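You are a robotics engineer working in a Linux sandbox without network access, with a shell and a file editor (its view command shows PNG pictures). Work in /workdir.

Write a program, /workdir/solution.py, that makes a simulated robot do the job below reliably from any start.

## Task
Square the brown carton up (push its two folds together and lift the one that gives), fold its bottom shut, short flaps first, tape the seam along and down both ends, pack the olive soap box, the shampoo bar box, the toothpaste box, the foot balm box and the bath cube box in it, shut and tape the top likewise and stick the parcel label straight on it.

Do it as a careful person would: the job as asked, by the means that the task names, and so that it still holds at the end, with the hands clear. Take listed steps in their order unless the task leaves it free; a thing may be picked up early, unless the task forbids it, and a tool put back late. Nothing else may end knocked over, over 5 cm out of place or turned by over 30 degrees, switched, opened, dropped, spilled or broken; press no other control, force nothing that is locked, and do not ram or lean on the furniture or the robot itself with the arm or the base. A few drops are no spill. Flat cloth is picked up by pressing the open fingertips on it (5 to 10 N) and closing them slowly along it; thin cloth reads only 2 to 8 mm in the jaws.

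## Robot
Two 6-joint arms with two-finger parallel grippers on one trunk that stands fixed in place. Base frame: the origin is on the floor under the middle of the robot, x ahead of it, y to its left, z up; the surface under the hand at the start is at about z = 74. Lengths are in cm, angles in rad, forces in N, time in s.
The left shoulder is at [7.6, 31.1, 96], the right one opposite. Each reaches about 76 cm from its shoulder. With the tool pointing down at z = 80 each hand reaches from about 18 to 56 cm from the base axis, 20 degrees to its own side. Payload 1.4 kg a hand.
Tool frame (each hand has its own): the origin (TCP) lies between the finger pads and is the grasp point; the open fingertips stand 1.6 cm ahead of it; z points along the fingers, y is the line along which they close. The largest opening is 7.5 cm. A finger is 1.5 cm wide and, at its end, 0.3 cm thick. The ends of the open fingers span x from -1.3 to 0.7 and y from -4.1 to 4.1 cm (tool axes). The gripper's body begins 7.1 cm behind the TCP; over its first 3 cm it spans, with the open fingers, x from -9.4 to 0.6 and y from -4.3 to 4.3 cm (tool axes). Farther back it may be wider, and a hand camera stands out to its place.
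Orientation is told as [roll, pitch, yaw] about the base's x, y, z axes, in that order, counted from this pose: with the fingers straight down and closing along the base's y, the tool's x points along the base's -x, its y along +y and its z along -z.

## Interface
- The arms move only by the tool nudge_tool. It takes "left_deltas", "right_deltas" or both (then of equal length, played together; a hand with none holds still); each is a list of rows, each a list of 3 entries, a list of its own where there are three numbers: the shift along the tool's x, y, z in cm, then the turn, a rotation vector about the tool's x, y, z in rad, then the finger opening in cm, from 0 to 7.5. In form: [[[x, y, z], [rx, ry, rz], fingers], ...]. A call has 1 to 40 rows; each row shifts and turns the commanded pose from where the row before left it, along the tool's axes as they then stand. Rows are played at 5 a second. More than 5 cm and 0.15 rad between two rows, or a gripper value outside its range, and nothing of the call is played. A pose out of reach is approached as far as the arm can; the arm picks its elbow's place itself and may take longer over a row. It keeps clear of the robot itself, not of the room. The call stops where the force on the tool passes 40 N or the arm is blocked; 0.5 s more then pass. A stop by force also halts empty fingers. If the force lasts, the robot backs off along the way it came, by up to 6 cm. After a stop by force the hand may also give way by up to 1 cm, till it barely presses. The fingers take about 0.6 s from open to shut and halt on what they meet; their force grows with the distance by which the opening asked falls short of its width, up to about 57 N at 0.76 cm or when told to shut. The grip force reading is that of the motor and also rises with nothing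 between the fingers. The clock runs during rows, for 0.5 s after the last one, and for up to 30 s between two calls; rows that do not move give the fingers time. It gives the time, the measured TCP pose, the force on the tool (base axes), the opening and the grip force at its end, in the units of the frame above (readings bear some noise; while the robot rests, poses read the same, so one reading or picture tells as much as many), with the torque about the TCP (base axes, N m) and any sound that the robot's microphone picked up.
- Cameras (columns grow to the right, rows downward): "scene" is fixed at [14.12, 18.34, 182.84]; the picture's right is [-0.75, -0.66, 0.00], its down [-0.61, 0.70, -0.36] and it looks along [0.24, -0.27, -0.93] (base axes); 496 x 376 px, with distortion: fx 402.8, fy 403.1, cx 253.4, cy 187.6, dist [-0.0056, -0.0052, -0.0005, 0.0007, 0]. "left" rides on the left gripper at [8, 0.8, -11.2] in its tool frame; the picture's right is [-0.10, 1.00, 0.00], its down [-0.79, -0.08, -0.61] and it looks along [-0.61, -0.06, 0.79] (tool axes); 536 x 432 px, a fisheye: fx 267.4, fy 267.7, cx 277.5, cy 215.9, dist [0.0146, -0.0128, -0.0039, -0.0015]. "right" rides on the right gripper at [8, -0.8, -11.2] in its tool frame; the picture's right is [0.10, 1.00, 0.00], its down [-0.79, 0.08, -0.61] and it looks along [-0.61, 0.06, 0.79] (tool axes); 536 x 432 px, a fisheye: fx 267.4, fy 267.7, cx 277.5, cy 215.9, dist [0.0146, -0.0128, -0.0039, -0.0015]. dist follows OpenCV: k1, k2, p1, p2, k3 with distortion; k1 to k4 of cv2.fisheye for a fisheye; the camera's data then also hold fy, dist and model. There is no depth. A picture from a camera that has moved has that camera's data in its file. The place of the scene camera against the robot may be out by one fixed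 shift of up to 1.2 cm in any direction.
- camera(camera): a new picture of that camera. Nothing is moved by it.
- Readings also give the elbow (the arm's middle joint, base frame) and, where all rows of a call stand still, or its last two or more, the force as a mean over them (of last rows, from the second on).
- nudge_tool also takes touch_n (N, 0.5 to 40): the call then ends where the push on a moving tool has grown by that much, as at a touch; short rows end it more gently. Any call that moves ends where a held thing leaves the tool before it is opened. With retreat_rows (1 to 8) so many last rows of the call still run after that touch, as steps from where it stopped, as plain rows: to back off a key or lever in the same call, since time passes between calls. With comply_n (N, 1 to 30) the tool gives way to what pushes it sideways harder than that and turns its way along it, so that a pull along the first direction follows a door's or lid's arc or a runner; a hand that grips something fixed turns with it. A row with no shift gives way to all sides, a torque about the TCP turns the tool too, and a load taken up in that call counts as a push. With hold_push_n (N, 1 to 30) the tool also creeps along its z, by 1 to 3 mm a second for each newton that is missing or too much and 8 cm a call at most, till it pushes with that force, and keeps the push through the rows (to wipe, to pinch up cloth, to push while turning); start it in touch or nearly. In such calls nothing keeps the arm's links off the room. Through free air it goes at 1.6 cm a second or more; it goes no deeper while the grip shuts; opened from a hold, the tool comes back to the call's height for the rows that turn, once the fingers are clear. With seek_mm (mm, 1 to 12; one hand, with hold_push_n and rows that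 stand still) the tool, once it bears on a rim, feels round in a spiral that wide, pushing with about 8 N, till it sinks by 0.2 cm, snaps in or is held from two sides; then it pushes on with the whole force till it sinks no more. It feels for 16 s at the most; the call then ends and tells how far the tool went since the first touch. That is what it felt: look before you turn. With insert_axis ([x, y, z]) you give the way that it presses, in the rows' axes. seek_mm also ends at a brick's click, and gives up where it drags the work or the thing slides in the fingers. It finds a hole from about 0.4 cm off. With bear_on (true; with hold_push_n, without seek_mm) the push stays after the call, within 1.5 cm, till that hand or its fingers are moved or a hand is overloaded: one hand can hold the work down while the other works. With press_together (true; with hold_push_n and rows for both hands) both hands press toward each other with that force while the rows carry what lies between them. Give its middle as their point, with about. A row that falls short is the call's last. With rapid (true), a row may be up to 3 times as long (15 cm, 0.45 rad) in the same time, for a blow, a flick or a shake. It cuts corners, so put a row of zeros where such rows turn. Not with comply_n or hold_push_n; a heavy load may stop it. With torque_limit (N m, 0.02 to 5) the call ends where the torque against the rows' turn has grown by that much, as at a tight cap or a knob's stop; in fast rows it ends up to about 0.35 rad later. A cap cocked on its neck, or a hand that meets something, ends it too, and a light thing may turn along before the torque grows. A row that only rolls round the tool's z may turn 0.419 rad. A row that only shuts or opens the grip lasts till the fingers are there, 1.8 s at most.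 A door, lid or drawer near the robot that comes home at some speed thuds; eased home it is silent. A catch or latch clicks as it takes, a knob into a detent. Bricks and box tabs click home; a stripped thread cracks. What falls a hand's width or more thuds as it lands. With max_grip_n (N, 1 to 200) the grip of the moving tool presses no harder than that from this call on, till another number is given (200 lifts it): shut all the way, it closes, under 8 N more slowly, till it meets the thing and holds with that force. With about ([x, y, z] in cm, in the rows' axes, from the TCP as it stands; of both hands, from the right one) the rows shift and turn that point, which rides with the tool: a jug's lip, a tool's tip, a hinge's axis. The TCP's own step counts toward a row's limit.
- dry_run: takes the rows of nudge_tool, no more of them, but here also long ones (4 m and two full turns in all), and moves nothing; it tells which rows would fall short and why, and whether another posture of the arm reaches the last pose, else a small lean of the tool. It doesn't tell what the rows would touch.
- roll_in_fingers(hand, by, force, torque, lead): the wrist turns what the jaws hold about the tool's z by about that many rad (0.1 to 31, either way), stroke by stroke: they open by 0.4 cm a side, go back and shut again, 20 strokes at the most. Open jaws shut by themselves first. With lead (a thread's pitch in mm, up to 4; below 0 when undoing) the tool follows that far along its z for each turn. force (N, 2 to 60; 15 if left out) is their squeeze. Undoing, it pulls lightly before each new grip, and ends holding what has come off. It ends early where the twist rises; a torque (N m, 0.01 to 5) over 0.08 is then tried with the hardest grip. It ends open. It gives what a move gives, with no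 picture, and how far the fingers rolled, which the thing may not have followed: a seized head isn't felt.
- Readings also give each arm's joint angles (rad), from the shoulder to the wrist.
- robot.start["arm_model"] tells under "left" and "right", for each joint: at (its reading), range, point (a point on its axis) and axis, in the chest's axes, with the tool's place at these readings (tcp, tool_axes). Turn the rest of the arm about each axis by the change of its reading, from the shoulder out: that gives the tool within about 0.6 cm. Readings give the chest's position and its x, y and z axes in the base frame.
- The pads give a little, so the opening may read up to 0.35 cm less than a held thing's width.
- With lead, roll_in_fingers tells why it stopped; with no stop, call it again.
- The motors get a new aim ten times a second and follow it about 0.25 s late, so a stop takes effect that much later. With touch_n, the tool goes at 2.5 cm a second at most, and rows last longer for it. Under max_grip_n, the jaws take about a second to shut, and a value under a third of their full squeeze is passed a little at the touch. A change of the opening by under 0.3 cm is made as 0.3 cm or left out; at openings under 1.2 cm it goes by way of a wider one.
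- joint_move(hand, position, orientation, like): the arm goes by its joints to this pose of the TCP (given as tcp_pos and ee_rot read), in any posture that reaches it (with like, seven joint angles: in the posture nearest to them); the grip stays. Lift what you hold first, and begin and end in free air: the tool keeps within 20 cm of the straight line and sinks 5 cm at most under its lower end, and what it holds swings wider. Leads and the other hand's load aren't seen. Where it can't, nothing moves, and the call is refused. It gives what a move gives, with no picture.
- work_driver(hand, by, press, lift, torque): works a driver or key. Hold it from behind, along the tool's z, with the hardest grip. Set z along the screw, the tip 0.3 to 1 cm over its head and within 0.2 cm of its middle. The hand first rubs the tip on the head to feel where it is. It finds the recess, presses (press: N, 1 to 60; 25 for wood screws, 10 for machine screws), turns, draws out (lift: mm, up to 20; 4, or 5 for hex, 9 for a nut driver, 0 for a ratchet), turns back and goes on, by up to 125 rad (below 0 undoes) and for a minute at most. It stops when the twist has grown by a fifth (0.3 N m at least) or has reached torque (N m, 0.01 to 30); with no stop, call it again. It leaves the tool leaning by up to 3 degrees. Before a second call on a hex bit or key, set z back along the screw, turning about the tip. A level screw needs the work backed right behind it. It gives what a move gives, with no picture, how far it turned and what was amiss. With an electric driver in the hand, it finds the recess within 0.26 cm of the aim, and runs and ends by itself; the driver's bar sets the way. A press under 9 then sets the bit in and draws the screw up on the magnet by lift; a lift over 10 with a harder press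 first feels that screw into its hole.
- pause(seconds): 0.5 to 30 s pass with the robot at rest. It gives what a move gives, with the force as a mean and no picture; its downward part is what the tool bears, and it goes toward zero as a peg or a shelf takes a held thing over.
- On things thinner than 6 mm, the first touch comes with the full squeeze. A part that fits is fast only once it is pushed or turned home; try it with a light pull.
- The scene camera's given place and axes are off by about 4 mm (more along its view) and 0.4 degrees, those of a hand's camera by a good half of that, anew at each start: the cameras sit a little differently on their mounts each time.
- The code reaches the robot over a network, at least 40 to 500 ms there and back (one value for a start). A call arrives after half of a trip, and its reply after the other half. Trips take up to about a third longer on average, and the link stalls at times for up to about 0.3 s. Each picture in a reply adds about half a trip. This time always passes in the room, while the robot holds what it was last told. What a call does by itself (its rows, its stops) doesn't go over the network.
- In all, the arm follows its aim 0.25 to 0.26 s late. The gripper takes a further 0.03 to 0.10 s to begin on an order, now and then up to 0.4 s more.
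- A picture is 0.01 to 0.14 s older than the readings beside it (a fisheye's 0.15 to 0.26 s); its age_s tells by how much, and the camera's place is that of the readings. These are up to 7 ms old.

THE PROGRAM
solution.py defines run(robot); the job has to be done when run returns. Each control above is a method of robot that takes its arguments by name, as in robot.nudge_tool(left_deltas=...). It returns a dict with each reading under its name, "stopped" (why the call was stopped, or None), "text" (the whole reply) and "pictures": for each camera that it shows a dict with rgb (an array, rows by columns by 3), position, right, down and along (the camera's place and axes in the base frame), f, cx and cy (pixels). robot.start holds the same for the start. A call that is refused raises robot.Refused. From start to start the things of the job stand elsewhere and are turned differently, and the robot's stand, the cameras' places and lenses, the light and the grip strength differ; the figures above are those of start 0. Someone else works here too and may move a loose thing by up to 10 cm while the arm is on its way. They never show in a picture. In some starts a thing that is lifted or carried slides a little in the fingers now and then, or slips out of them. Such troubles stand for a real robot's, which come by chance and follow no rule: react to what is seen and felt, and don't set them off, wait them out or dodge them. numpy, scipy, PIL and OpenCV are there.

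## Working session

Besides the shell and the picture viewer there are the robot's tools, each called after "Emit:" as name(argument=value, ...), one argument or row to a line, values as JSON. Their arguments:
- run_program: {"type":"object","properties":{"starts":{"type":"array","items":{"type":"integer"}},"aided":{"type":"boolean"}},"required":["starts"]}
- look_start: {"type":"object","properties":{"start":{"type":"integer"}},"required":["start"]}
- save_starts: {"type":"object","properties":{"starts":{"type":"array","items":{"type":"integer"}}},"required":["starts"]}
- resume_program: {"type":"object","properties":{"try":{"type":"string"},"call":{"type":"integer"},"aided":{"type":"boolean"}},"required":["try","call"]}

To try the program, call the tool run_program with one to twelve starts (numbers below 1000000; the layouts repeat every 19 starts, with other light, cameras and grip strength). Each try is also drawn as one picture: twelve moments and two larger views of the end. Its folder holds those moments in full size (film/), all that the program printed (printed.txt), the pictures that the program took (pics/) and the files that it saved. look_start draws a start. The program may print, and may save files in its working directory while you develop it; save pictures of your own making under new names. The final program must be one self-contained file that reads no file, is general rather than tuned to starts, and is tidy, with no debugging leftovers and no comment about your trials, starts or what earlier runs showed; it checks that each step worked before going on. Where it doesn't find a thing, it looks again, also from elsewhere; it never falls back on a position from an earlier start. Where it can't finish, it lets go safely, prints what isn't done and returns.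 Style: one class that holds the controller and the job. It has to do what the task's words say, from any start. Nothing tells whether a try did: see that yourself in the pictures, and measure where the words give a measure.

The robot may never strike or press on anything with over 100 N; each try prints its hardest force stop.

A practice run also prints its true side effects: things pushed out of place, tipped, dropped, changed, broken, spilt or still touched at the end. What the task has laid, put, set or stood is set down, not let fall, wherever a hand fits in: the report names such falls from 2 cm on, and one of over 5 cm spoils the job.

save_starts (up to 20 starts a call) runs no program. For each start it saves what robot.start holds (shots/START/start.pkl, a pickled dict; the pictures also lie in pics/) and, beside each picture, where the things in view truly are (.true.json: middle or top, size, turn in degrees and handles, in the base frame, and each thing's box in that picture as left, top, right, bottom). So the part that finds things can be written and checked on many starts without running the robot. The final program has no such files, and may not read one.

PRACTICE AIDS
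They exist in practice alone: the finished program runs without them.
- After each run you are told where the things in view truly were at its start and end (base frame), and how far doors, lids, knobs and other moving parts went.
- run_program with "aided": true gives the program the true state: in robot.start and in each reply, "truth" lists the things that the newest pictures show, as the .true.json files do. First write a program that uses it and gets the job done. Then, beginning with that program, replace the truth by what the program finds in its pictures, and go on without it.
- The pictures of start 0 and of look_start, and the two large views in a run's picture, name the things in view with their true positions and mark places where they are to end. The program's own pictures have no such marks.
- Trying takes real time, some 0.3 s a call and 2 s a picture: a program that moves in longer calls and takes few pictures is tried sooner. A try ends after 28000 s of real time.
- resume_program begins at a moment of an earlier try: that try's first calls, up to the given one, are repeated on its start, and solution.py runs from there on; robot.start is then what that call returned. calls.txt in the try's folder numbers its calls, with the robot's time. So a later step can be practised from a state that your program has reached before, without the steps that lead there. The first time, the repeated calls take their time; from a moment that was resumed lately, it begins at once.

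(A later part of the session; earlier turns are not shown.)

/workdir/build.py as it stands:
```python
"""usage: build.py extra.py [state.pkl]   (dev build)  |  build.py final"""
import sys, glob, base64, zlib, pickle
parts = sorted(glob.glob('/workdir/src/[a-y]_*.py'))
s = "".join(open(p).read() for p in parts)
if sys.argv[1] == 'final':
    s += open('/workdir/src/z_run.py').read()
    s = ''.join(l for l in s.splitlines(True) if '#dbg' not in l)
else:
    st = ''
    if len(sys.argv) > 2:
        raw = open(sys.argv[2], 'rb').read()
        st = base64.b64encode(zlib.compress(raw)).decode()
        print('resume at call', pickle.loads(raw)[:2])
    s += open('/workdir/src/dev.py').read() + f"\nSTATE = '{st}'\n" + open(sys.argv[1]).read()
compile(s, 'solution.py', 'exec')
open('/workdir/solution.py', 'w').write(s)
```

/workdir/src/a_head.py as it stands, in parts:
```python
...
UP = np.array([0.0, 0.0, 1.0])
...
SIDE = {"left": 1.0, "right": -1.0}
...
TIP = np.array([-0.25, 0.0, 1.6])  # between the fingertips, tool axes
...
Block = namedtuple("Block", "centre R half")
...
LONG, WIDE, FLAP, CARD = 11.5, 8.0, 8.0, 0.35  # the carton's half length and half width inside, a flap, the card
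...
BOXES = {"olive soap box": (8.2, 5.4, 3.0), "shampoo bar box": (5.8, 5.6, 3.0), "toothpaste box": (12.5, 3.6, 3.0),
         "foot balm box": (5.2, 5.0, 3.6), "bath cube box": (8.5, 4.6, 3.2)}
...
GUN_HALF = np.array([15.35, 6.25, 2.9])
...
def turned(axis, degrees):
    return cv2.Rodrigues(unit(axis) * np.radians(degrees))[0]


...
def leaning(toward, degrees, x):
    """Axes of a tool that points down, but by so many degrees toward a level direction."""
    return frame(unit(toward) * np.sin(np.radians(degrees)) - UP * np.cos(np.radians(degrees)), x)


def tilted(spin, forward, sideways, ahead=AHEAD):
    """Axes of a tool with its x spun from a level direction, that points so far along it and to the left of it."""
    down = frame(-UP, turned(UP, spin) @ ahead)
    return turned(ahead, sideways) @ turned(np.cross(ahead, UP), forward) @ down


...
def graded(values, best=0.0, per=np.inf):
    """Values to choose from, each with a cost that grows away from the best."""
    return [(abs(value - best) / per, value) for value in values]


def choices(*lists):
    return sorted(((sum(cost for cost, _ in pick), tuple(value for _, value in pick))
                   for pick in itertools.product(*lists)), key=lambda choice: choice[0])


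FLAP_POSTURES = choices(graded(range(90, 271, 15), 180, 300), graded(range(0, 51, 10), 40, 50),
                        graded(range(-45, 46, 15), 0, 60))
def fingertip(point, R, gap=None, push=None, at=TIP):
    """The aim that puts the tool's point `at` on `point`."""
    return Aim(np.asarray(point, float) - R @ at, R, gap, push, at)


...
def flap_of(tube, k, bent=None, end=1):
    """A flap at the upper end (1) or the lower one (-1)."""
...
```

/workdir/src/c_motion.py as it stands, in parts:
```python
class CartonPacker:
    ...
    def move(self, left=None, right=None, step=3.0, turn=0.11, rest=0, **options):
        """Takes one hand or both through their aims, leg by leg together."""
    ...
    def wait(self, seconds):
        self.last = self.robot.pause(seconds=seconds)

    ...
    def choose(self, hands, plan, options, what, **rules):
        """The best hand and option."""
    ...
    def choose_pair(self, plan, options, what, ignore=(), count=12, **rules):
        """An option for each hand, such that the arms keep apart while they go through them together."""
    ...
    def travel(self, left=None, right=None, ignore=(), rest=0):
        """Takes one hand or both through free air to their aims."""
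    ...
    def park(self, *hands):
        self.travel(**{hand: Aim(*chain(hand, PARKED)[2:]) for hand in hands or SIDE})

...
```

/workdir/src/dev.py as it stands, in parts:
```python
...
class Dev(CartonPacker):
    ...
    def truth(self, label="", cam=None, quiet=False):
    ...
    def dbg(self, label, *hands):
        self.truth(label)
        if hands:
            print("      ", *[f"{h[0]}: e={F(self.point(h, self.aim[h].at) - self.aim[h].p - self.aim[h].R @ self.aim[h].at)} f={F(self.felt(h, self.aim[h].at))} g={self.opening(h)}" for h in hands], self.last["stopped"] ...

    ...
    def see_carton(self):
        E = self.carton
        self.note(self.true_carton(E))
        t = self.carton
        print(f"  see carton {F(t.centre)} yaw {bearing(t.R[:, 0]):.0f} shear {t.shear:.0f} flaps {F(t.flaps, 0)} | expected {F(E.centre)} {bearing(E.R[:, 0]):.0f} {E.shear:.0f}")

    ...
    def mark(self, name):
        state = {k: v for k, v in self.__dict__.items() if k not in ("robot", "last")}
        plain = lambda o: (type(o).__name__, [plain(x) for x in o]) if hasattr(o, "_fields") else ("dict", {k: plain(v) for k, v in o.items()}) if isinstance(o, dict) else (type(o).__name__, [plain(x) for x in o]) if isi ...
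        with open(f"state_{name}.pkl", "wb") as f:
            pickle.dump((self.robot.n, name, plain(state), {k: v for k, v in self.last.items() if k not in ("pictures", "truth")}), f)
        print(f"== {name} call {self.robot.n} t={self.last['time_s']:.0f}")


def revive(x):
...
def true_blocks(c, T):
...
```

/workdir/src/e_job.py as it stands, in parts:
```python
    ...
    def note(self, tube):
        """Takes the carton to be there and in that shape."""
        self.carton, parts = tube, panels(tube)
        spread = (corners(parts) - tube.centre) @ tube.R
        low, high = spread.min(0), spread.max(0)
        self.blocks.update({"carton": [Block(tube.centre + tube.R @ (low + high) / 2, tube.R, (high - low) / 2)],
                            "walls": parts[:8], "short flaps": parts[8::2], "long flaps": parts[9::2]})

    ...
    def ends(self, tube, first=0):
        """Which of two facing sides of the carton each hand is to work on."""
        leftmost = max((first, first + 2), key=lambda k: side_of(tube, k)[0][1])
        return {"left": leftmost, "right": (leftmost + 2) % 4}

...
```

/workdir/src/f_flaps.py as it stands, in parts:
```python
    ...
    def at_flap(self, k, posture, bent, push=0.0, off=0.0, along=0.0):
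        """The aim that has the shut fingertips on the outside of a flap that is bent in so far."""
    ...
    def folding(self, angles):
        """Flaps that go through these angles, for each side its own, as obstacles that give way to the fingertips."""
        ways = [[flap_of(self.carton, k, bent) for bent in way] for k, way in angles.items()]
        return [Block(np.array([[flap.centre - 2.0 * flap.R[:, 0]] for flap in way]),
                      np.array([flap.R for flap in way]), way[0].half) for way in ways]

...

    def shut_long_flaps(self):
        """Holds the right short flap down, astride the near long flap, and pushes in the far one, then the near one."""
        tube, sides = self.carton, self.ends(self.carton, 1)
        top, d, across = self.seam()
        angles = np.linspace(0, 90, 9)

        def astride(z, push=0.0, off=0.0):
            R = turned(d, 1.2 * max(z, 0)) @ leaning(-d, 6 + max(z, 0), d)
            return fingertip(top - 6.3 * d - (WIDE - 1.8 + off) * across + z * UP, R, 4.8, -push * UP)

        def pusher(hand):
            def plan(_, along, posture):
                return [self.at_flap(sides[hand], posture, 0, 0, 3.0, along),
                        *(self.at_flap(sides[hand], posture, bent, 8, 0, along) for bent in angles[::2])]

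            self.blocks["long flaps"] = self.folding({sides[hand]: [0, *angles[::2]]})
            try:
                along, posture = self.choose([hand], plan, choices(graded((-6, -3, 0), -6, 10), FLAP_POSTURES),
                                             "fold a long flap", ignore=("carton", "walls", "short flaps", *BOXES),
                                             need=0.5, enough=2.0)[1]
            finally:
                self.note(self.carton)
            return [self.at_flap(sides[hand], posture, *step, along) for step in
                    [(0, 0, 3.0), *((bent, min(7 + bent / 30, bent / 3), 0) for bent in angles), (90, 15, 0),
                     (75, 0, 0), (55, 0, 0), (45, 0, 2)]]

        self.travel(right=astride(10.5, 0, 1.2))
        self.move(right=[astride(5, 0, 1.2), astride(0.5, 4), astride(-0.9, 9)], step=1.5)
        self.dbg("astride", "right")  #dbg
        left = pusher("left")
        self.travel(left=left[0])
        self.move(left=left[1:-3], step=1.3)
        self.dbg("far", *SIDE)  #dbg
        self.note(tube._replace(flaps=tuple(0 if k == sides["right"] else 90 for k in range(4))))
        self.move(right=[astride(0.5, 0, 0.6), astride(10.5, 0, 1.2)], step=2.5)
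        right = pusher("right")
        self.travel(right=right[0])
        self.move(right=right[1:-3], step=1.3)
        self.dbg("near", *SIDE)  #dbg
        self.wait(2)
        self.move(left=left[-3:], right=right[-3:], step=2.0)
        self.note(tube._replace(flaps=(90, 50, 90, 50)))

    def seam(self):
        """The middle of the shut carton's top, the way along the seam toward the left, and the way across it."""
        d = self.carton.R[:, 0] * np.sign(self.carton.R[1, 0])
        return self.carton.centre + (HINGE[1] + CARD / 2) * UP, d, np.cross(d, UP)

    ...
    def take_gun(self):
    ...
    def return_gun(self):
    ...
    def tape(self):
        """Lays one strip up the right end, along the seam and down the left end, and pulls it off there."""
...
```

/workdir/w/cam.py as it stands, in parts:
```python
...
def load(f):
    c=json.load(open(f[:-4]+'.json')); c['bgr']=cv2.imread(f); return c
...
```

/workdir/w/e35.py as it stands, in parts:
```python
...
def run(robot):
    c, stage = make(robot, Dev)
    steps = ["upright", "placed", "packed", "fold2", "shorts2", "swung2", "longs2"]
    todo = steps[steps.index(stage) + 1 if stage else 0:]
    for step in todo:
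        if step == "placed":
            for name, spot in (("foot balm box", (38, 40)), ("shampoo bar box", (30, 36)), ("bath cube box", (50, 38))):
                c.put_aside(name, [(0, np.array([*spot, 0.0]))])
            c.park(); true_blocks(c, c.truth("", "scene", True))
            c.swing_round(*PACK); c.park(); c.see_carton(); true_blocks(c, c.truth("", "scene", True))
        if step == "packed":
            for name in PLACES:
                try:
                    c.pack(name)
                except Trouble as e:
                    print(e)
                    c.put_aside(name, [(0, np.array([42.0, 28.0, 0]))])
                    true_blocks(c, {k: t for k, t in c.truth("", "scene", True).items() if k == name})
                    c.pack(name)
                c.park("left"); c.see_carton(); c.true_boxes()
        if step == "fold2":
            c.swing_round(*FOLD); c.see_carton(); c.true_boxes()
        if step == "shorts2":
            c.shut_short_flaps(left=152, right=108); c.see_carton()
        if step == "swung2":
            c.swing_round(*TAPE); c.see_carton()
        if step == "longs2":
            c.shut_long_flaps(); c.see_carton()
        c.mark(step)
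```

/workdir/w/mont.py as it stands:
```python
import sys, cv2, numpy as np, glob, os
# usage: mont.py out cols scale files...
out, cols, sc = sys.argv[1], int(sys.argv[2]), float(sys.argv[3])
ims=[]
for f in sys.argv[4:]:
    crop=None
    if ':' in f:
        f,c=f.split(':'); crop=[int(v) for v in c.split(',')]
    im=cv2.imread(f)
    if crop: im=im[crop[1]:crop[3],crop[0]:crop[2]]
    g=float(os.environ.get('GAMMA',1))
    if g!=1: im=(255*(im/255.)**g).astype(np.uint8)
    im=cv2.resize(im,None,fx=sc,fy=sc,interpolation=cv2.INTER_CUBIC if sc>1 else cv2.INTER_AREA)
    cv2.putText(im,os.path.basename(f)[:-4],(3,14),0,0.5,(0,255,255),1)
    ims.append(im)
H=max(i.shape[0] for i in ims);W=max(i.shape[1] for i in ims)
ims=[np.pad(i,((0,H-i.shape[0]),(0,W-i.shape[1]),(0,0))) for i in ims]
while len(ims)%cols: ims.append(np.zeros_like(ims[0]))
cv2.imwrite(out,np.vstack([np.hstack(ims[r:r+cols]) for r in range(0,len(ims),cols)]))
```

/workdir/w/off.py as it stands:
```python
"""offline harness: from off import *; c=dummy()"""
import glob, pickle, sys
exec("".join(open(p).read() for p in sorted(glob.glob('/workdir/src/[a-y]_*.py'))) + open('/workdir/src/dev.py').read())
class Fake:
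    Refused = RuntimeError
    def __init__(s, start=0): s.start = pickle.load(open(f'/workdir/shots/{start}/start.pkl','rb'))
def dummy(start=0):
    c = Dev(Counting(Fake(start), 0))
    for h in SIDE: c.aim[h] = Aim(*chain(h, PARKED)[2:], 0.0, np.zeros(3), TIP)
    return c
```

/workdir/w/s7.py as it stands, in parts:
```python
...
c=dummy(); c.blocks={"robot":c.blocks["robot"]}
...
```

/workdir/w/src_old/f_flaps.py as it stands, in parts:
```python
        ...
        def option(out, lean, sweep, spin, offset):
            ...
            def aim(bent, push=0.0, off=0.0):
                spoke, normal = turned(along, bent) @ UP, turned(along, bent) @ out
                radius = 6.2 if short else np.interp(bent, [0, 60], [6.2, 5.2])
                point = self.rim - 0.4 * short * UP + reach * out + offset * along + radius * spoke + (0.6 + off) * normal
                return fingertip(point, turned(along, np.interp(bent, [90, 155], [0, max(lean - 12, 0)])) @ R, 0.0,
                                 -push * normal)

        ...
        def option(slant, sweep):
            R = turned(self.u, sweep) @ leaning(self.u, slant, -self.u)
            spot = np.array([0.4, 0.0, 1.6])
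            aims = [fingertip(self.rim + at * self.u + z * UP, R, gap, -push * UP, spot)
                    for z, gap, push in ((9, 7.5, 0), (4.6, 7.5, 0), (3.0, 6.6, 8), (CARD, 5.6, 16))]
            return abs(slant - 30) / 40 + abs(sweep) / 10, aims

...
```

View /workdir/runs/062_start17/film.png

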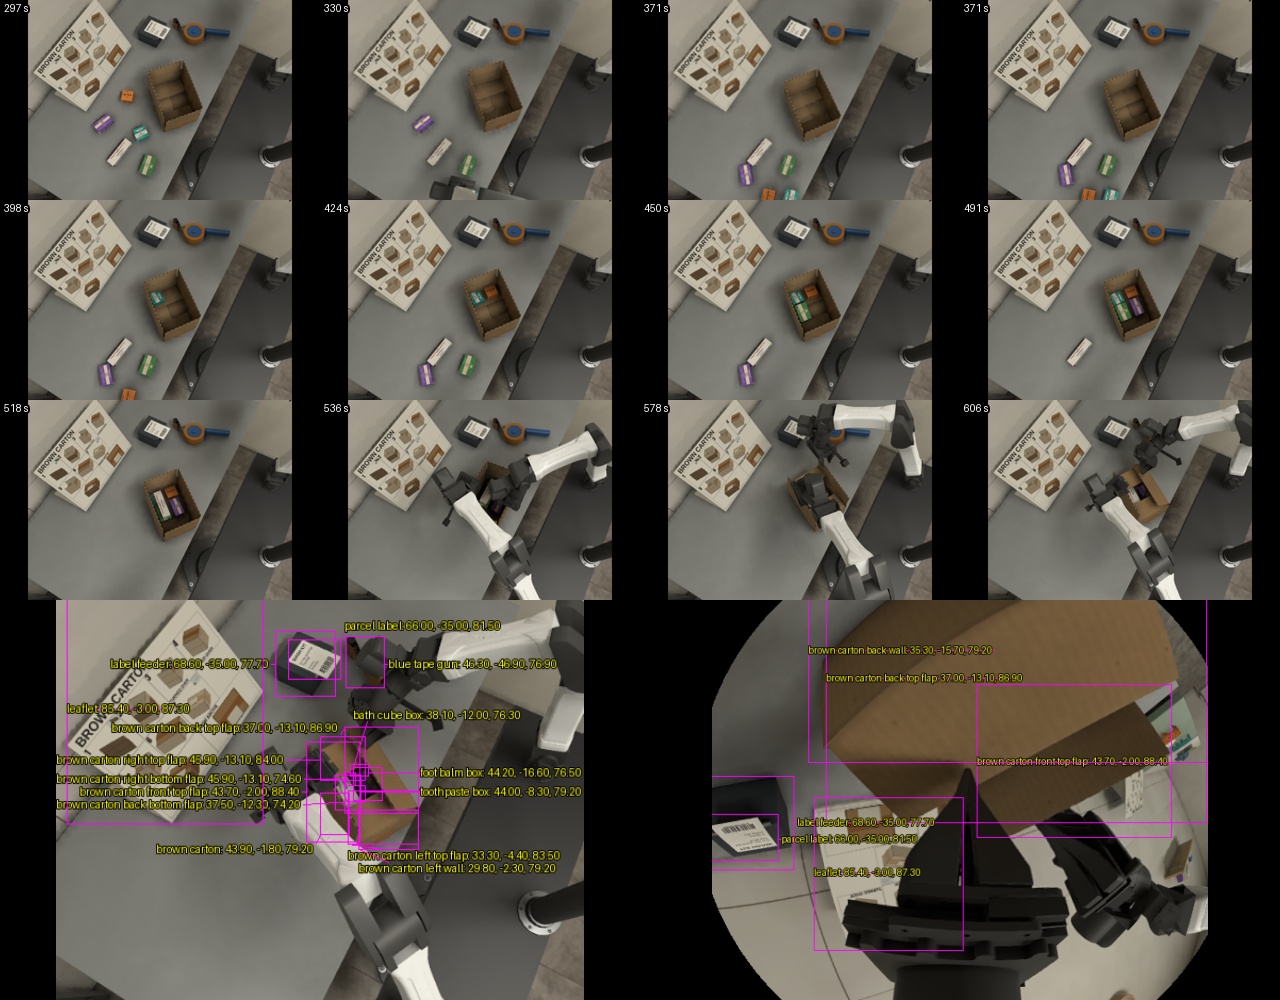

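```bash
cd /workdir && python3 - <<'EOF'
p='src/f_flaps.py'; s=open(p).read()
a=s.index("        def astride("); b=s.index("        def pusher(")
s=s[:a]+'''        def astride(z, inside, push=0.0):
            R = turned(d, 8) @ leaning(-d, 4 + 1.2 * max(z, 0), d)
            return fingertip(top - 6.3 * d + (inside - WIDE) * across + z * UP, R, 7.5, -push * UP, TIP + [0, 3.75, 0])

'''+s[b:]
s=s.replace('''        self.travel(right=astride(10.5, 0, 1.2))
        self.move(right=[astride(5, 0, 1.2), astride(0.5, 4), astride(-0.9, 9)], step=1.5)''','''        self.travel(right=astride(10, 3.5))
        self.move(right=[astride(5, 4.4), astride(1, 5.3, 3), astride(-1.4, 5.3, 7)], step=1.5)''')
s=s.replace("self.move(right=[astride(0.5, 0, 0.6), astride(10.5, 0, 1.2)], step=2.5)","self.move(right=[astride(1, 4.6), astride(10, 3.5)], step=2.5)")
open(p,'w').write(s)
p='w/e35.py'; s=open(p).read()
s=s.replace('''"swung2", "longs2"]''','''"swung2", "longs2", "gun2", "taped2", "back2"]''')
s=s.replace('''        c.mark(step)''','''        if step == "gun2":
            c.park(); T = c.truth("", "scene"); true_blocks(c, {k: t for k, t in T.items() if "gun" in k}); c.take_gun(); c.see_carton()
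        if step == "taped2":
            c.tape(); c.park("left")
        if step == "back2":
            c.return_gun(); c.park(); c.see_carton()
        c.mark(step)''')
open(p,'w').write(s)
EOF
python3 build.py w/e35.py runs/062_start17/state_swung2.pkl && time python3 w/dry.py 2>&1 | grep -v ": e=\|  R" | head -28; python3 - <<'EOF'
import sys; sys.path.insert(0,'/workdir/w')
from off import *
n,name,state,last=pickle.load(open('/workdir/runs/062_start17/state_swung2.pkl','rb'))
print(revive(state)['blocks']['gun'], revive(state)['gun_home'], revive(state)['gun_turn'])
EOF
```

```text
resume at call (246, 'swung2')
   choose fold a long flap [(np.float64(-0.94), 'left', (0, (195, 40, 15)))]
   choose fold a long flap [(-0.1, 'right', (-6, (150, 40, 0)))]
  see carton (40.0 -6.4 79.3) yaw -30 shear 90 flaps (90 50 90 50) | expected (40.0 -6.4 79.3) -30 90
== longs2
   choose take the tape gun [(-2.4, 'right', (36,))]
  see carton (40.0 -6.4 79.3) yaw -30 shear 90 flaps (90 50 90 50) | expected (40.0 -6.4 79.3) -30 90
== gun2
   choose hold the flaps down [(-0.0, 'left', (30,))]
== taped2
  see carton (40.0 -6.4 79.3) yaw -30 shear 90 flaps (90 90 90 90) | expected (40.0 -6.4 79.3) -30 90
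== back2
calls 56 time 122
[Block(centre=array([ 47.6, -48.2,  76.9]), R=array([[1., 0., 0.],
       [0., 1., 0.],
       [0., 0., 1.]]), half=array([15.35,  6.25,  2.9 ]))] Block(centre=array([ 47.6, -48.2,  76.9]), R=array([[1., 0., 0.],
       [0., 1., 0.],
       [0., 0., 1.]]), half=array([15.35,  6.25,  2.9 ])) 36
real	0m4.436s
user	0m3.939s
sys	0m0.258s
```

```bash
cd /workdir && python3 - <<'EOF'
p='src/f_flaps.py'; s=open(p).read()
s=s.replace("top - 6.3 * d + (inside","top - 5.8 * d + (inside")
s=s.replace("graded((-6, -3, 0), -6, 10)","graded((-6, -4, -2), -6, 4)")
open(p,'w').write(s)
p='w/e35.py'; s=open(p).read()
s=s.replace('''            c.park(); T = c.truth("", "scene"); true_blocks(c, {k: t for k, t in T.items() if "gun" in k}); c.take_gun(); c.see_carton()''','''            c.park(); c.blocks["gun"] = [Block(np.array([46.3, -46.9, 76.9]), turned(UP, 21), GUN_HALF)]; c.take_gun(); c.see_carton()''')
open(p,'w').write(s)
EOF
python3 build.py w/e35.py runs/062_start17/state_swung2.pkl && time python3 w/dry.py 2>&1 | grep -v ": e=\|  R" | head -28
```

```text
resume at call (246, 'swung2')
   choose fold a long flap [(np.float64(-1.59), 'left', (-2, (180, 40, 30)))]
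   choose fold a long flap [(-0.1, 'right', (-6, (150, 40, 0)))]
  see carton (40.0 -6.4 79.3) yaw -30 shear 90 flaps (90 50 90 50) | expected (40.0 -6.4 79.3) -30 90
== longs2
   choose take the tape gun [(-0.93, 'right', (14,))]
  see carton (40.0 -6.4 79.3) yaw -30 shear 90 flaps (90 50 90 50) | expected (40.0 -6.4 79.3) -30 90
== gun2
   choose hold the flaps down [(-0.0, 'left', (30,))]
== taped2
  see carton (40.0 -6.4 79.3) yaw -30 shear 90 flaps (90 90 90 90) | expected (40.0 -6.4 79.3) -30 90
== back2
calls 56 time 122
real	0m5.574s
user	0m5.311s
sys	0m0.152s
```

Emit:
resume_program(
  try="062_start17",
  call=246,
  aided=true,
)

```text
start 17: the program crashed; ended at 676 s after 46 calls; force stops 0; side effects: kit carton back top is still touched; tape gun is still touched; kit carton front top is still touched; picture: runs/063_start17/film.png
truly, at the start (base frame, cm): brown carton middle [44.0, -7.0, 74.2], turned -90.0 degrees; olive soap box middle [37.2, 25.6, 75.5], turned -82.0 degrees; brown carton inside top [39.5, -7.0, 82.3], turned -90.0 degrees; shampoo bar box middle [47.0, 14.9, 75.5], turned 52.0 degrees; toothpaste box middle [51.0, 26.6, 75.5], turned 82.0 degrees; foot balm box middle [61.7, 2.4, 75.8], turned -160.0 degrees; bath cube box middle [64.6, 19.1, 75.6], turned -110.0 degrees; parcel label middle [66.0, -35.0, 81.5], turned -90.0 degrees; brown carton front bottom flap middle [34.9, -7.0, 74.2], turned to 0.0 degrees (shut 90.0, open 0.0); brown carton left bottom flap middle [35.3, -3.5, 74.8], turned to 0.0 degrees (shut 90.0, open 0.0); brown carton back bottom flap middle [34.9, -23.0, 75.1], turned to 0.0 degrees (shut 90.0, open 0.0); brown carton left wall middle [44.0, -3.5, 74.8], turned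 to 2.0 degrees (shut 90.0, open 0.0); brown carton back wall middle [44.0, -23.0, 75.1], turned to 178.0 degrees (shut 90.0, open 0.0); brown carton front top flap middle [53.1, -7.0, 74.2], turned to 0.0 degrees (shut 90.0, open 0.0); brown carton left top flap middle [52.7, -3.5, 74.8], turned to 0.0 degrees (shut 90.0, open 0.0); brown carton back top flap middle [53.1, -23.0, 75.1], turned to 0.0 degrees (shut 90.0, open 0.0)
truly, at the end (base frame, cm): brown carton middle [42.1, 1.2, 79.2], turned -12.0 degrees; bath cube box middle [40.7, -8.8, 76.3], turned 166.0 degrees; parcel label middle [66.0, -35.0, 81.5], turned -90.0 degrees; brown carton back top flap middle [39.9, -11.7, 86.7], turned to 54.4 degrees (shut 90.0, open 0.0); brown carton front top flap middle [41.4, -2.1, 86.5], turned to 56.9 degrees (shut 90.0, open 0.0); brown carton left top flap middle [33.2, -5.1, 83.5], turned to 96.0 degrees (shut 90.0, open 0.0); blue tape gun middle [17.8, -7.0, 95.1], turned -18.0 degrees; brown carton right top flap middle [48.1, -8.7, 84.0], turned to 88.8 degrees (shut 90.0, open 0.0); brown carton left wall middle [29.2, -4.4, 79.2], turned to 87.9 degrees (shut 90.0, open 0.0); brown carton back bottom flap middle [40.0, -11.0, 74.2], turned to 90.0 degrees (shut 90.0, open 0.0); brown carton right bottom flap middle [48.1, -8.7, 74.5], turned to 89.7 degrees (shut 90.0, open 0.0); label feeder middle [68.6, -35.0, 77.7], turned -90.0 degrees
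truly, parts that move: brown carton front bottom flap turns from 90 (shut) to 0 (open) degrees: 0 at the start, 0 to 90.4 on the way, 90.2 at the end; brown carton left bottom flap turns from 90 (shut) to 0 (open) degrees: 0 at the start, 0 to 98.3 on the way, 89.9 at the end; brown carton back bottom flap turns from 90 (shut) to 0 (open) degrees: 0 at the start, 0 to 90.5 on the way, 90 at the end; brown carton left wall turns from 90 (shut) to 0 (open) degrees: 2 at the start, 2 to 87.9 on the way, 87.9 at the end; brown carton back wall turns from 90 (shut) to 0 (open) degrees: 178 at the start, 92.2 to 178 on the way, 92.2 at the end; brown carton front top flap turns from 90 (shut) to 0 (open) degrees: 0 at the start, -1.3 to 56.9 on the way, 56.9 at the end; brown carton left top flap turns from 90 (shut) to 0 (open) degrees: 0 at the start, -1.2 to 158.3 on the way, 96 at the end; brown carton back top flap turns from 90 (shut) to 0 (open) degrees: 0 at the start, -3 to 90.3 on the way, 54.4 at the end
1.2 -5.0 0.0 3.0 -5.5) -> (-8.0 -5.6 1.7) f (-0.3 0.8 -4.2) [39.5, -2.6, 79.2] -12.0 
  R271 (-16.5 -5.3 -5.0) -> (-16.3 0.2 -4.9) f (-0.1 0.1 -0.7) [39.5, -2.6, 79.2] -12.0 
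  R272 (-13.0 -5.3 -5.0 4.5) -> (-11.7 -0.1 -5.4) f (3.7 -0.3 0.4) [39.5, -2.6, 79.2] -12.0  heard: rip
       TRUE roller (-13.7 -0.8 -6.0) 84 -130.0
  R275 (-11.7 -1.6 -5.0 7.0 -1.0) -> (-11.2 0.2 -1.7) f (6.6 -1.1 1.9) [39.5, -2.6, 79.2] -12.0 
  R276 (-11.7 -0.3 -5.0 6.5 -1.0) -> (-11.2 0.2 0.1) f (6.1 -0.4 0.6) [39.5, -2.6, 79.2] -12.0 
  R277 (-11.7 -0.3 -5.0 0.8) -> (-11.9 0.2 0.2) f (0.8 -0.3 -0.8) [39.5, -2.6, 79.2] -12.0 
  R278 (-9.7 2.4 -5.0 0.0 -0.5) -> (-9.5 0.2 2.6) f (-0.4 -0.5 0.4) [39.5, -2.6, 79.2] -12.0 
  R279 (-9.5 1.7 -5.0 0.5 9.0) -> (-9.3 -0.3 1.4) f (0.4 -0.1 -8.3) [39.5, -2.6, 79.2] -12.0 
  R280 (-2.2 1.7 -5.0 1.5 12.0) -> (-3.0 -0.3 1.2) f (1.6 -0.5 -10.3) [39.5, -2.6, 79.2] -12.0  heard: snap
       TRUE roller (-4.4 -0.6 1.0) 84 -102.0
  T285 steady wall=88 btf=90 ftf=22 ltf=96 rtf=90 ([39.5, -2.6, 79.2], -12.0, 90) 
       l: e=(-2.6 -2.8 6.3) f=(5.3 1.2 -23.8) g=0.0 
  R286 (8.9 1.7 42.0 1.0 9.0) -> (10.3 -0.7 0.1) f (-1.2 1.2 -9.5) [39.5, -2.6, 79.2] -12.0 
       TRUE roller (9.0 -0.6 1.5) 84 -18.0
  R289 (10.4 1.7 50.0 1.0 7.5) -> (12.3 -0.1 -0.2) f (-2.4 2.0 -7.2) [39.5, -2.6, 79.2] -12.0 
  R290 (12.0 -0.2 50.0 1.0 7.0) -> (14.9 -1.5 -4.6) f (-1.7 1.6 -2.0) [39.6, -2.6, 79.2] -12.0 
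  R291 (14.9 -2.8 50.0) -> (15.2 0.1 -3.0) f (-1.1 0.9 -0.6) [39.6, -2.6, 79.2] -12.0 
  R292 (13.4 -2.8 50.0 -3.0 0.8) -> (12.0 -1.2 -2.3) f (-3.9 2.5 -2.9) [42.1, 1.2, 79.2] -12.0 
Traceback (most recent call last):
  File "solution.py", line 1347, in run
    c.tape(); c.park("left")
    ~~~~~~^^
  File "solution.py", line 1026, in tape
    self.roll((wall, level - 2.4, 50, -5, 0.8), (wall, level - leg - 0.6, 50, -5, 1))
    ~~~~~~~~~^^^^^^^^^^^^^^^^^^^^^^^^^^^^^^^^^^^^^^^^^^^^^^^^^^^^^^^^^^^^^^^^^^^^^^^^
  File "solution.py", line 958, in roll
    self.move(right=[self.roller(*s) for s in steps], step=step, turn=0.08)
    ~~~~~~~~~^^^^^^^^^^^^^^^^^^^^^^^^^^^^^^^^^^^^^^^^^^^^^^^^^^^^^^^^^^^^^^
  File "solution.py", line 337, in move
    raise Trouble(f"the {hand} arm does not reach far enough")
<run_path>.Trouble: the right arm does not reach far enough
```

```bash
cd /workdir && head -26 runs/063_start17/printed.txt | cut -c1-170; ls runs/063_start17/pics | tr '\n' ' '
```

```text
  T248 astride wall=88 ftf=1 ltf=96 rtf=95 ([44.1, 0.7, 79.2], -30.0, 90) 
       r: e=(-1.0 -0.3 0.3) f=(1.0 0.9 -8.8) g=7.5 
   choose fold a long flap [(np.float64(-1.59), 'left', (-2, (180, 40, 30)))]
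  T250 far wall=88 btf=8 ftf=20 ltf=96 rtf=101 ([39.5, -2.0, 79.2], -16.0, 90) 
       l: e=(-3.2 4.5 -4.3) f=(0.7 -2.8 -11.0) g=0.0 r: e=(-1.5 -1.2 -0.2) f=(1.0 1.5 -7.3) g=7.5 
   choose fold a long flap [(-0.1, 'right', (-6, (150, 40, 0)))]
  T253 near wall=88 btf=90 ftf=20 ltf=96 rtf=90 ([39.5, -1.8, 79.2], -15.0, 90) 
       l: e=(-3.1 4.6 -4.3) f=(0.6 -2.8 -10.9) g=0.0 r: e=(-2.5 -2.6 -0.5) f=(4.6 8.2 -24.1) g=0.0 
  see carton (37.8 -10.7 79.3) yaw -11 shear 90 flaps (89 9 96 51) | expected (40.0 -6.4 79.3) -30 90
== longs2 call 256 t=608
   choose take the tape gun [(-0.93, 'right', (14,))]
  T261 gun wall=88 bbf=90 btf=51 rbf=90 rtf=89 ([39.4, -2.7, 79.2], -11.0, 90) 
       r: e=(0.2 -0.3 0.2) f=(0.2 0.2 -0.1) g=2.18 
  see carton (37.8 -10.7 79.3) yaw -11 shear 90 flaps (89 9 96 51) | expected (37.8 -10.7 79.3) -11 90
== gun2 call 263 t=624
   choose hold the flaps down [(-0.25, 'left', (20,))]
  T266 hold wall=88 bbf=90 btf=90 ftf=9 ltf=96 rbf=90 rtf=90 ([39.5, -2.6, 79.2], -12.0, 90) 
       l: e=(-0.5 0.9 -0.3) f=(0.6 -0.7 -16.2) g=5.53 
  R267 (-8.0 4.0 -5.0) -> (-7.8 -0.1 3.9) f (-0.3 -0.3 0.5) [39.5, -2.6, 79.2] -12.0 
       TRUE roller (-9.4 -0.7 3.3) 84 -123.0
  R270 (-8.0 1.2 -5.0 0.0 3.0 -5.5) -> (-8.0 -5.6 1.7) f (-0.3 0.8 -4.2) [39.5, -2.6, 79.2] -12.0 
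  R271 (-16.5 -5.3 -5.0) -> (-16.3 0.2 -4.9) f (-0.1 0.1 -0.7) [39.5, -2.6, 79.2] -12.0 
  R272 (-13.0 -5.3 -5.0 4.5) -> (-11.7 -0.1 -5.4) f (3.7 -0.3 0.4) [39.5, -2.6, 79.2] -12.0  heard: rip
       TRUE roller (-13.7 -0.8 -6.0) 84 -130.0
  R275 (-11.7 -1.6 -5.0 7.0 -1.0) -> (-11.2 0.2 -1.7) f (6.6 -1.1 1.9) [39.5, -2.6, 79.2] -12.0 
  R276 (-11.7 -0.3 -5.0 6.5 -1.0) -> (-11.2 0.2 0.1) f (6.1 -0.4 0.6) [39.5, -2.6, 79.2] -12.0 
298_scene.json 298_scene.png 308_scene.json 308_scene.png 315_scene.json 315_scene.png 320_left.json 320_left.png 321_scene.json 321_scene.png 325_left.json 325_left.png 326_scene.json 326_scene.png 333_left.json 333_left.png 334_scene.json 334_scene.png 339_left.json 339_left.png 340_scene.json 340_scene.png 
```

View /workdir/runs/063_start17/film.png

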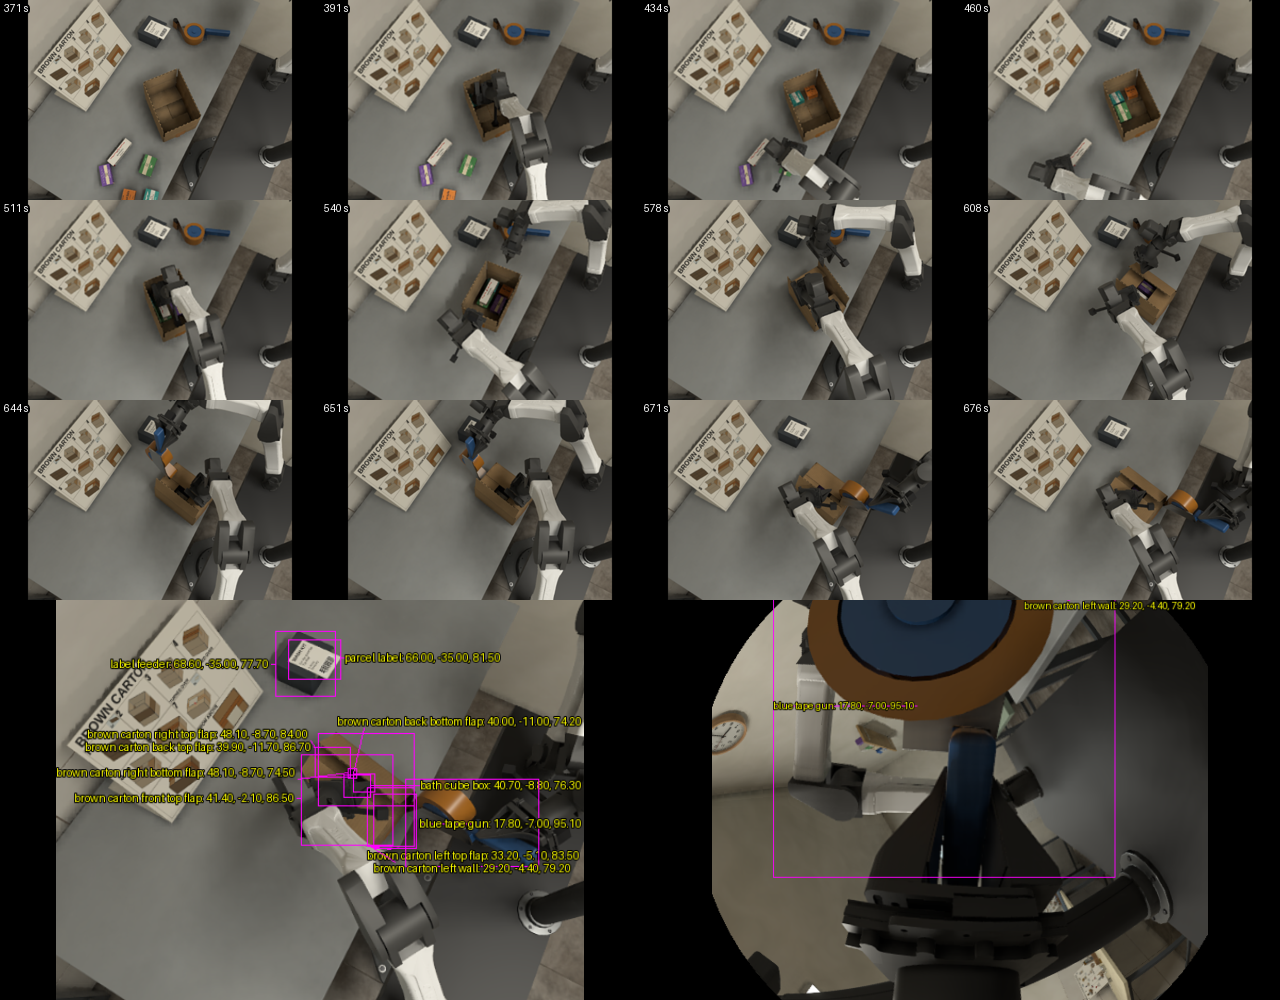

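```bash
cd /workdir && python3 - <<'EOF'
p='src/f_flaps.py'; s=open(p).read()
a=s.index("    def shut_long_flaps"); b=s.index("    def seam(")
s=s[:a]+'''    def shut_long_flaps(self):
        """Holds the right short flap down, astride the near long flap, and pushes in the far one, then the near one."""
        tube, sides = self.carton, self.ends(self.carton, 1)
        top, d, across = self.seam()
        steps = [(0, 0, 3.0), (0, 0, 0), (4, 4, 0), (10, 7, 0), *((bent, 8.5, 0) for bent in range(20, 71, 10))]
        shut, back = [(80, 10, 0), (90, 11, 0), (90, 15, 0)], [(75, 0, 0), (55, 0, 0), (45, 0, 2)]

        def astride(z, inside, push=np.zeros(3)):
            R = turned(d, 8) @ leaning(-d, 4 + 1.2 * max(z, 0), d)
            return fingertip(top - 5.8 * d + (inside - WIDE) * across + z * UP, R, 7.5, push, TIP + [0, 3.75, 0])

        def pusher(hand, along):
            def plan(_, *posture):
                return [self.at_flap(sides[hand], posture, *step, along) for step in steps[:1] + steps[1::2]]

            self.blocks["long flaps"] = self.folding({sides[hand]: [0] + [step[0] for step in steps[1::2]]})
            try:
                posture = self.choose([hand], plan, FLAP_POSTURES, "fold a long flap", need=0.3, enough=2.0,
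                                      ignore=("carton", "walls", "short flaps", *BOXES))[1]
            finally:
                self.note(self.carton)
            return [[self.at_flap(sides[hand], posture, *step, along) for step in part] for part in (steps, shut, back)]

        self.travel(right=astride(10, 3.5))
        self.move(right=[astride(5, 4.4), astride(1, 5.3, -3 * UP), astride(-1.4, 5.3, -7 * UP)], step=1.5)
        self.dbg("astride", "right")  #dbg
        far, far_shut, far_back = pusher("left", -6.3)
        self.travel(left=far[0])
        self.move(left=far[1:], step=1.3,
                  right=[astride(-1.4, 5.3, -7 * UP - 0.8 * (aim.push @ across) * across) for aim in far[1:]])
        self.dbg("far", *SIDE)  #dbg
        self.note(tube._replace(flaps=tuple(0 if k == sides["right"] else 90 for k in range(4))))
        self.move(right=[astride(1, 4.4), astride(5, 3.8), astride(10, 3.5)], left=[far[-1], *far_shut[::2]], step=2.0)
        self.dbg("far shut", *SIDE)  #dbg
        near, near_shut, near_back = pusher("right", -5)
        self.travel(right=near[0])
        self.move(right=near[1:] + near_shut, step=1.3)
        self.dbg("near", *SIDE)  #dbg
        self.wait(2)
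        self.move(left=far_back, right=near_back, step=2.0)
        self.note(tube._replace(flaps=(90, 50, 90, 50)))

'''+s[b:]
open(p,'w').write(s)
p='w/e35.py'; s=open(p).read()
s=s.replace('''c.shut_long_flaps(); c.see_carton()''','''c.shut_long_flaps(); c.see_carton(); assert min(c.carton.flaps) > 35''')
open(p,'w').write(s)
EOF
python3 build.py w/e35.py runs/062_start17/state_swung2.pkl && time python3 w/dry.py 2>&1 | grep -v ": e=\|  R" | head -28
```

```text
resume at call (246, 'swung2')
   choose fold a long flap [(np.float64(-1.68), 'left', (270, 40, 45))]
   !! arms apart (cmd, aim) (-0.1 2.2)
   choose fold a long flap [(-0.0, 'right', (180, 40, 0))]
  see carton (40.0 -6.4 79.3) yaw -30 shear 90 flaps (90 50 90 50) | expected (40.0 -6.4 79.3) -30 90
== longs2
   choose take the tape gun [(-0.93, 'right', (14,))]
  see carton (40.0 -6.4 79.3) yaw -30 shear 90 flaps (90 50 90 50) | expected (40.0 -6.4 79.3) -30 90
== gun2
   choose hold the flaps down [(-0.0, 'left', (30,))]
== taped2
  see carton (40.0 -6.4 79.3) yaw -30 shear 90 flaps (90 90 90 90) | expected (40.0 -6.4 79.3) -30 90
== back2
calls 56 time 121
real	0m4.251s
user	0m4.031s
sys	0m0.195s
```

```bash
cd /workdir && python3 - <<'EOF'
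p='src/f_flaps.py'; s=open(p).read()
a=s.index("    def shut_long_flaps"); b=s.index("    def seam(")
s=s[:a]+'''    def pin_short_flap(self):
        """Presses the right short flap onto the boxes, hard enough to hold the carton still. Gives the way back."""
        top, d, across = self.seam()

        def plan(_, *posture):
            return [fingertip(top + along * d - 2.0 * across + z * UP, tilted(*posture, d), 0.0, -push * UP)
                    for along, z, push in ((-13, 6, 0), (-8.6, 4, 0), (-8.6, 0, 8), (-8.6, -1.2, 22))]

        options = choices(graded(range(0, 360, 30)), graded(range(-20, 21, 10), 10, 100), graded(range(-20, 21, 10), 0, 50))
        aims = plan("right", *self.choose(["right"], plan, options, "hold the short flap down",
                                          ignore=("carton", "walls", "short flaps", *BOXES), enough=1.5)[1])
        self.travel(right=aims[0])
        self.move(right=aims[1:], step=1.5)
        self.dbg("pinned", "right")  #dbg
        return aims[1::-1]

    def shut_long_flaps(self):
        """Pushes the long flaps in: together, or the far one first while a short flap that stands up is held down."""
        tube, sides = self.carton, self.ends(self.carton, 1)
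        steps = [(0, 0, 3.0), (0, 0, 0), (4, 4, 0), (10, 7, 0), *((bent, 9, 0) for bent in range(20, 91, 10)), (90, 15, 0)]
        back = [(75, 0, 0), (55, 0, 0), (45, 0, 2)]

        def aims(hand, option, part):
            return [self.at_flap(sides[hand], option[1], *step, option[0]) for step in part]

        def plan(hand, *option):
            return aims(hand, option, steps[:1] + steps[1::2])

        def choice(hands, alongs):
            self.blocks["long flaps"] = self.folding({sides[hand]: [0] + [s[0] for s in steps[1::2]] for hand in hands})
            options, ignore = choices(alongs, FLAP_POSTURES), ("carton", "walls", "short flaps", *BOXES)
            try:
                if len(hands) == 2:
                    return self.choose_pair(plan, options, "fold the long flaps", ignore, need=1.0, enough=2.0, count=20)
                return dict([self.choose(hands, plan, options, "fold a long flap", ignore=ignore, enough=2.0)])
            finally:
                self.note(self.carton)

        def push(chosen):
            self.travel(**{hand: aims(hand, option, steps[:1]) for hand, option in chosen.items()})
            self.move(**{hand: aims(hand, option, steps[1:]) for hand, option in chosen.items()}, step=1.3)
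            self.dbg("pushed", *SIDE)  #dbg
            return chosen

        if tube.shut:
            away = self.pin_short_flap()
            chosen = push(choice(["left"], graded((-4, -2, 0), -4, 6)))
            self.note(tube._replace(flaps=tuple(0 if k == sides["right"] else 90 for k in range(4))))
            self.move(right=away, step=2.5)
            chosen.update(push(choice(["right"], graded((-4, -2, 0), chosen["left"][0], 6))))
        else:
            chosen = push(choice(SIDE, graded((0,))))
        self.wait(2)
        self.move(**{hand: aims(hand, option, back) for hand, option in chosen.items()}, step=2.0)
        self.note(tube._replace(flaps=(90, 50, 90, 50)))

'''+s[b:]
open(p,'w').write(s)
EOF
python3 build.py w/e35.py runs/062_start17/state_swung2.pkl && time python3 w/dry.py 2>&1 | grep -v ": e=\|  R" | head -28
```

```text
resume at call (246, 'swung2')
   choose hold the short flap down [(-0.4, 'right', (60, -10, -10))]
   choose fold a long flap [(-1.08, 'left', (-2, (180, 40, 45)))]
   choose fold a long flap [(-0.15, 'right', (-2, (135, 40, 0)))]
  see carton (40.0 -6.4 79.3) yaw -30 shear 90 flaps (90 50 90 50) | expected (40.0 -6.4 79.3) -30 90
== longs2
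   choose take the tape gun [(-0.93, 'right', (14,))]
  see carton (40.0 -6.4 79.3) yaw -30 shear 90 flaps (90 50 90 50) | expected (40.0 -6.4 79.3) -30 90
== gun2
   choose hold the flaps down [(-0.0, 'left', (30,))]
== taped2
  see carton (40.0 -6.4 79.3) yaw -30 shear 90 flaps (90 90 90 90) | expected (40.0 -6.4 79.3) -30 90
== back2
calls 56 time 124
real	0m4.502s
user	0m4.497s
sys	0m0.155s
```

```bash
cd /workdir && python3 - <<'EOF'
p='src/f_flaps.py'; s=open(p).read()
s=s.replace('''        options = choices(graded(range(0, 360, 30)), graded(range(-20, 21, 10), 10, 100), graded(range(-20, 21, 10), 0, 50))
        aims =''','''        self.blocks["long flaps"] += [flap_of(self.carton, self.ends(self.carton, 1)["left"], bent) for bent in (25, 50, 70, 90)]
        options = choices(graded(range(0, 360, 15)), graded(range(-20, 21, 10), 10, 100), graded(range(-20, 21, 10), 0, 50))
        aims =''')
s=s.replace("top + along * d - 2.0 * across + z * UP","top + along * d - 2.3 * across + z * UP")
open(p,'w').write(s)
EOF
python3 build.py w/e35.py runs/062_start17/state_swung2.pkl && time python3 w/dry.py 2>&1 | grep -v ": e=\|  R" | head -5
```

```text
resume at call (246, 'swung2')
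   choose hold the short flap down [(np.float64(-0.62), 'right', (0, -20, 0))]
   choose fold a long flap [(np.float64(-1.52), 'left', (-4, (180, 50, 45)))]
   choose fold a long flap [(np.float64(-0.08), 'right', (-4, (165, 40, 0)))]
  see carton (40.0 -6.4 79.3) yaw -30 shear 90 flaps (90 50 90 50) | expected (40.0 -6.4 79.3) -30 90
== longs2
real	0m5.977s
user	0m5.967s
sys	0m0.111s
```

Emit:
resume_program(
  try="062_start17",
  call=246,
  aided=true,
)

```text
start 17: the program crashed; ended at 613 s after 10 calls; force stops 0; side effects: shampoo bar box was let fall 2 cm into its place; picture: runs/064_start17/film.png
truly, at the start (base frame, cm): brown carton middle [44.0, -7.0, 74.2], turned -90.0 degrees; olive soap box middle [37.2, 25.6, 75.5], turned -82.0 degrees; brown carton inside top [39.5, -7.0, 82.3], turned -90.0 degrees; shampoo bar box middle [47.0, 14.9, 75.5], turned 52.0 degrees; toothpaste box middle [51.0, 26.6, 75.5], turned 82.0 degrees; foot balm box middle [61.7, 2.4, 75.8], turned -160.0 degrees; bath cube box middle [64.6, 19.1, 75.6], turned -110.0 degrees; parcel label middle [66.0, -35.0, 81.5], turned -90.0 degrees; brown carton front bottom flap middle [34.9, -7.0, 74.2], turned to 0.0 degrees (shut 90.0, open 0.0); brown carton left bottom flap middle [35.3, -3.5, 74.8], turned to 0.0 degrees (shut 90.0, open 0.0); brown carton back bottom flap middle [34.9, -23.0, 75.1], turned to 0.0 degrees (shut 90.0, open 0.0); brown carton left wall middle [44.0, -3.5, 74.8], turned to 2.0 degrees (shut 90.0, open 0.0); brown carton back wall middle [44.0, -23.0, 75.1], turned to 178.0 degrees (shut 90.0, open 0.0); brown carton front top flap middle [53.1, -7.0, 74.2], turned to 0.0 degrees (shut 90.0, open 0.0); brown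 carton left top flap middle [52.7, -3.5, 74.8], turned to 0.0 degrees (shut 90.0, open 0.0); brown carton back top flap middle [53.1, -23.0, 75.1], turned to 0.0 degrees (shut 90.0, open 0.0)
truly, at the end (base frame, cm): olive soap box middle [44.8, -0.3, 76.1], turned -26.0 degrees; shampoo bar box middle [51.5, -3.4, 76.2], turned -24.0 degrees; toothpaste box middle [47.0, -1.9, 79.2], turned 152.0 degrees; foot balm box middle [48.4, -10.2, 76.5], turned -118.0 degrees; bath cube box middle [41.8, -6.4, 76.3], turned 153.0 degrees; parcel label middle [66.0, -35.0, 81.5], turned -90.0 degrees; brown carton back top flap middle [39.6, -10.0, 88.3], turned to 6.6 degrees (shut 90.0, open 0.0); brown carton front top flap middle [44.8, 1.6, 86.7], turned to 53.2 degrees (shut 90.0, open 0.0); brown carton right top flap middle [49.5, -6.5, 84.1], turned to 87.6 degrees (shut 90.0, open 0.0); brown carton back wall middle [39.4, -10.4, 79.2], turned to 92.4 degrees (shut 90.0, open 0.0); brown carton left top flap middle [36.1, 0.7, 83.5], turned to 96.1 degrees (shut 90.0, open 0.0); brown carton right wall middle [53.2, -8.3, 79.2], turned to 87.6 degrees (shut 90.0, open 0.0); brown carton front bottom flap middle [44.4, 0.9, 74.2], turned to 90.1 degrees (shut 90.0, open 0.0); brown carton right bottom flap middle [49.5, -6.5, 74.5], turned to 89.8 degrees (shut 90.0, open 0.0); brown carton back bottom flap middle [41.2, -6.8, 74.2], turned to 90.1 degrees (shut 90.0, open 0.0); brown carton left wall middle [32.4, 2.3, 79.2], turned to 87.6 degrees (shut 90.0, open 0.0)
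truly, parts that move: brown carton front bottom flap turns from 90 (shut) to 0 (open) degrees: 0 at the start, 0 to 90.2 on the way, 90.1 at the end; brown carton left bottom flap turns from 90 (shut) to 0 (open) degrees: 0 at the start, 0 to 0 on the way, 0 at the end; brown carton back bottom flap turns from 90 (shut) to 0 (open) degrees: 0 at the start, 0 to 90.2 on the way, 90.1 at the end; brown carton left wall turns from 90 (shut) to 0 (open) degrees: 2 at the start, 2 to 87.6 on the way, 87.6 at the end; brown carton back wall turns from 90 (shut) to 0 (open) degrees: 178 at the start, 92.4 to 178 on the way, 92.4 at the end; brown carton front top flap turns from 90 (shut) to 0 (open) degrees: 0 at the start, 0 to 90.4 on the way, 53.2 at the end; brown carton left top flap turns from 90 (shut) to 0 (open) degrees: 0 at the start, 0 to 96.1 on the way, 96.1 at the end; brown carton back top flap turns from 90 (shut) to 0 (open) degrees: 0 at the start, -0.3 to 18.3 on the way, 6.6 at the end
   choose hold the short flap down [(np.float64(-0.62), 'right', (0, -20, 0))]
  T248 pinned wall=88 bbf=90 fbf=90 ftf=1 rbf=90 rtf=112 ([44.1, 0.7, 79.2], -30.0, 90) 
       r: e=(-1.3 -0.5 -1.4) f=(-0.5 -0.2 -18.0) g=0.0 
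   choose fold a long flap [(np.float64(-1.52), 'left', (-4, (180, 50, 45)))]
  T250 pushed wall=88 bbf=90 ftf=90 ltf=96 rbf=90 rtf=112 ([44.1, 0.7, 79.2], -30.0, 90) 
       l: e=(-0.3 0.7 -1.2) f=(-0.4 -0.5 -13.3) g=0.0 r: e=(-1.3 -0.5 -1.4) f=(-0.7 -0.2 -17.8) g=0.0 
   choose fold a long flap [(np.float64(-0.08), 'right', (-4, (165, 40, 0)))]
  T253 pushed wall=88 bbf=90 btf=18 fbf=90 ftf=90 ltf=96 rtf=90 ([44.5, 1.1, 79.2], -30.0, 90) 
       l: e=(-0.0 1.0 -1.2) f=(-0.5 -1.2 -13.7) g=0.0 r: e=(-4.4 -4.4 -1.3) f=(5.8 10.2 -28.0) g=0.0 
  see carton (42.5 -2.8 79.3) yaw -27 shear 90 flaps (88 53 96 7) | expected (40.0 -6.4 79.3) -30 90
Traceback (most recent call last):
  File "solution.py", line 1357, in run
    c.shut_long_flaps(); c.see_carton(); assert min(c.carton.flaps) > 35
                                                ^^^^^^^^^^^^^^^^^^^^^^^^
AssertionError
```

```bash
cd /workdir && tail -12 runs/064_start17/calls.txt | cut -c1-400; ls runs/064_start17/film; python3 w/mont.py w/m.png 2 1.5 $(ls runs/064_start17/film/*.png | tail -4)
```

```text
245 577.9 s nudge_tool
246 578.0 s camera
247 580.2 s nudge_tool
248 583.6 s nudge_tool
249 590.6 s nudge_tool
250 596.2 s nudge_tool
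251 598.4 s nudge_tool
252 601.8 s nudge_tool
253 607.2 s nudge_tool
254 609.8 s pause
255 612.6 s nudge_tool
256 612.6 s camera
00_578s.png
01_578s.png
02_578s.png
03_578s.png
04_578s.png
05_610s.png
06_610s.png
07_613s.png
08_613s.png
09_613s.png
10_613s.png
11_613s.png
```

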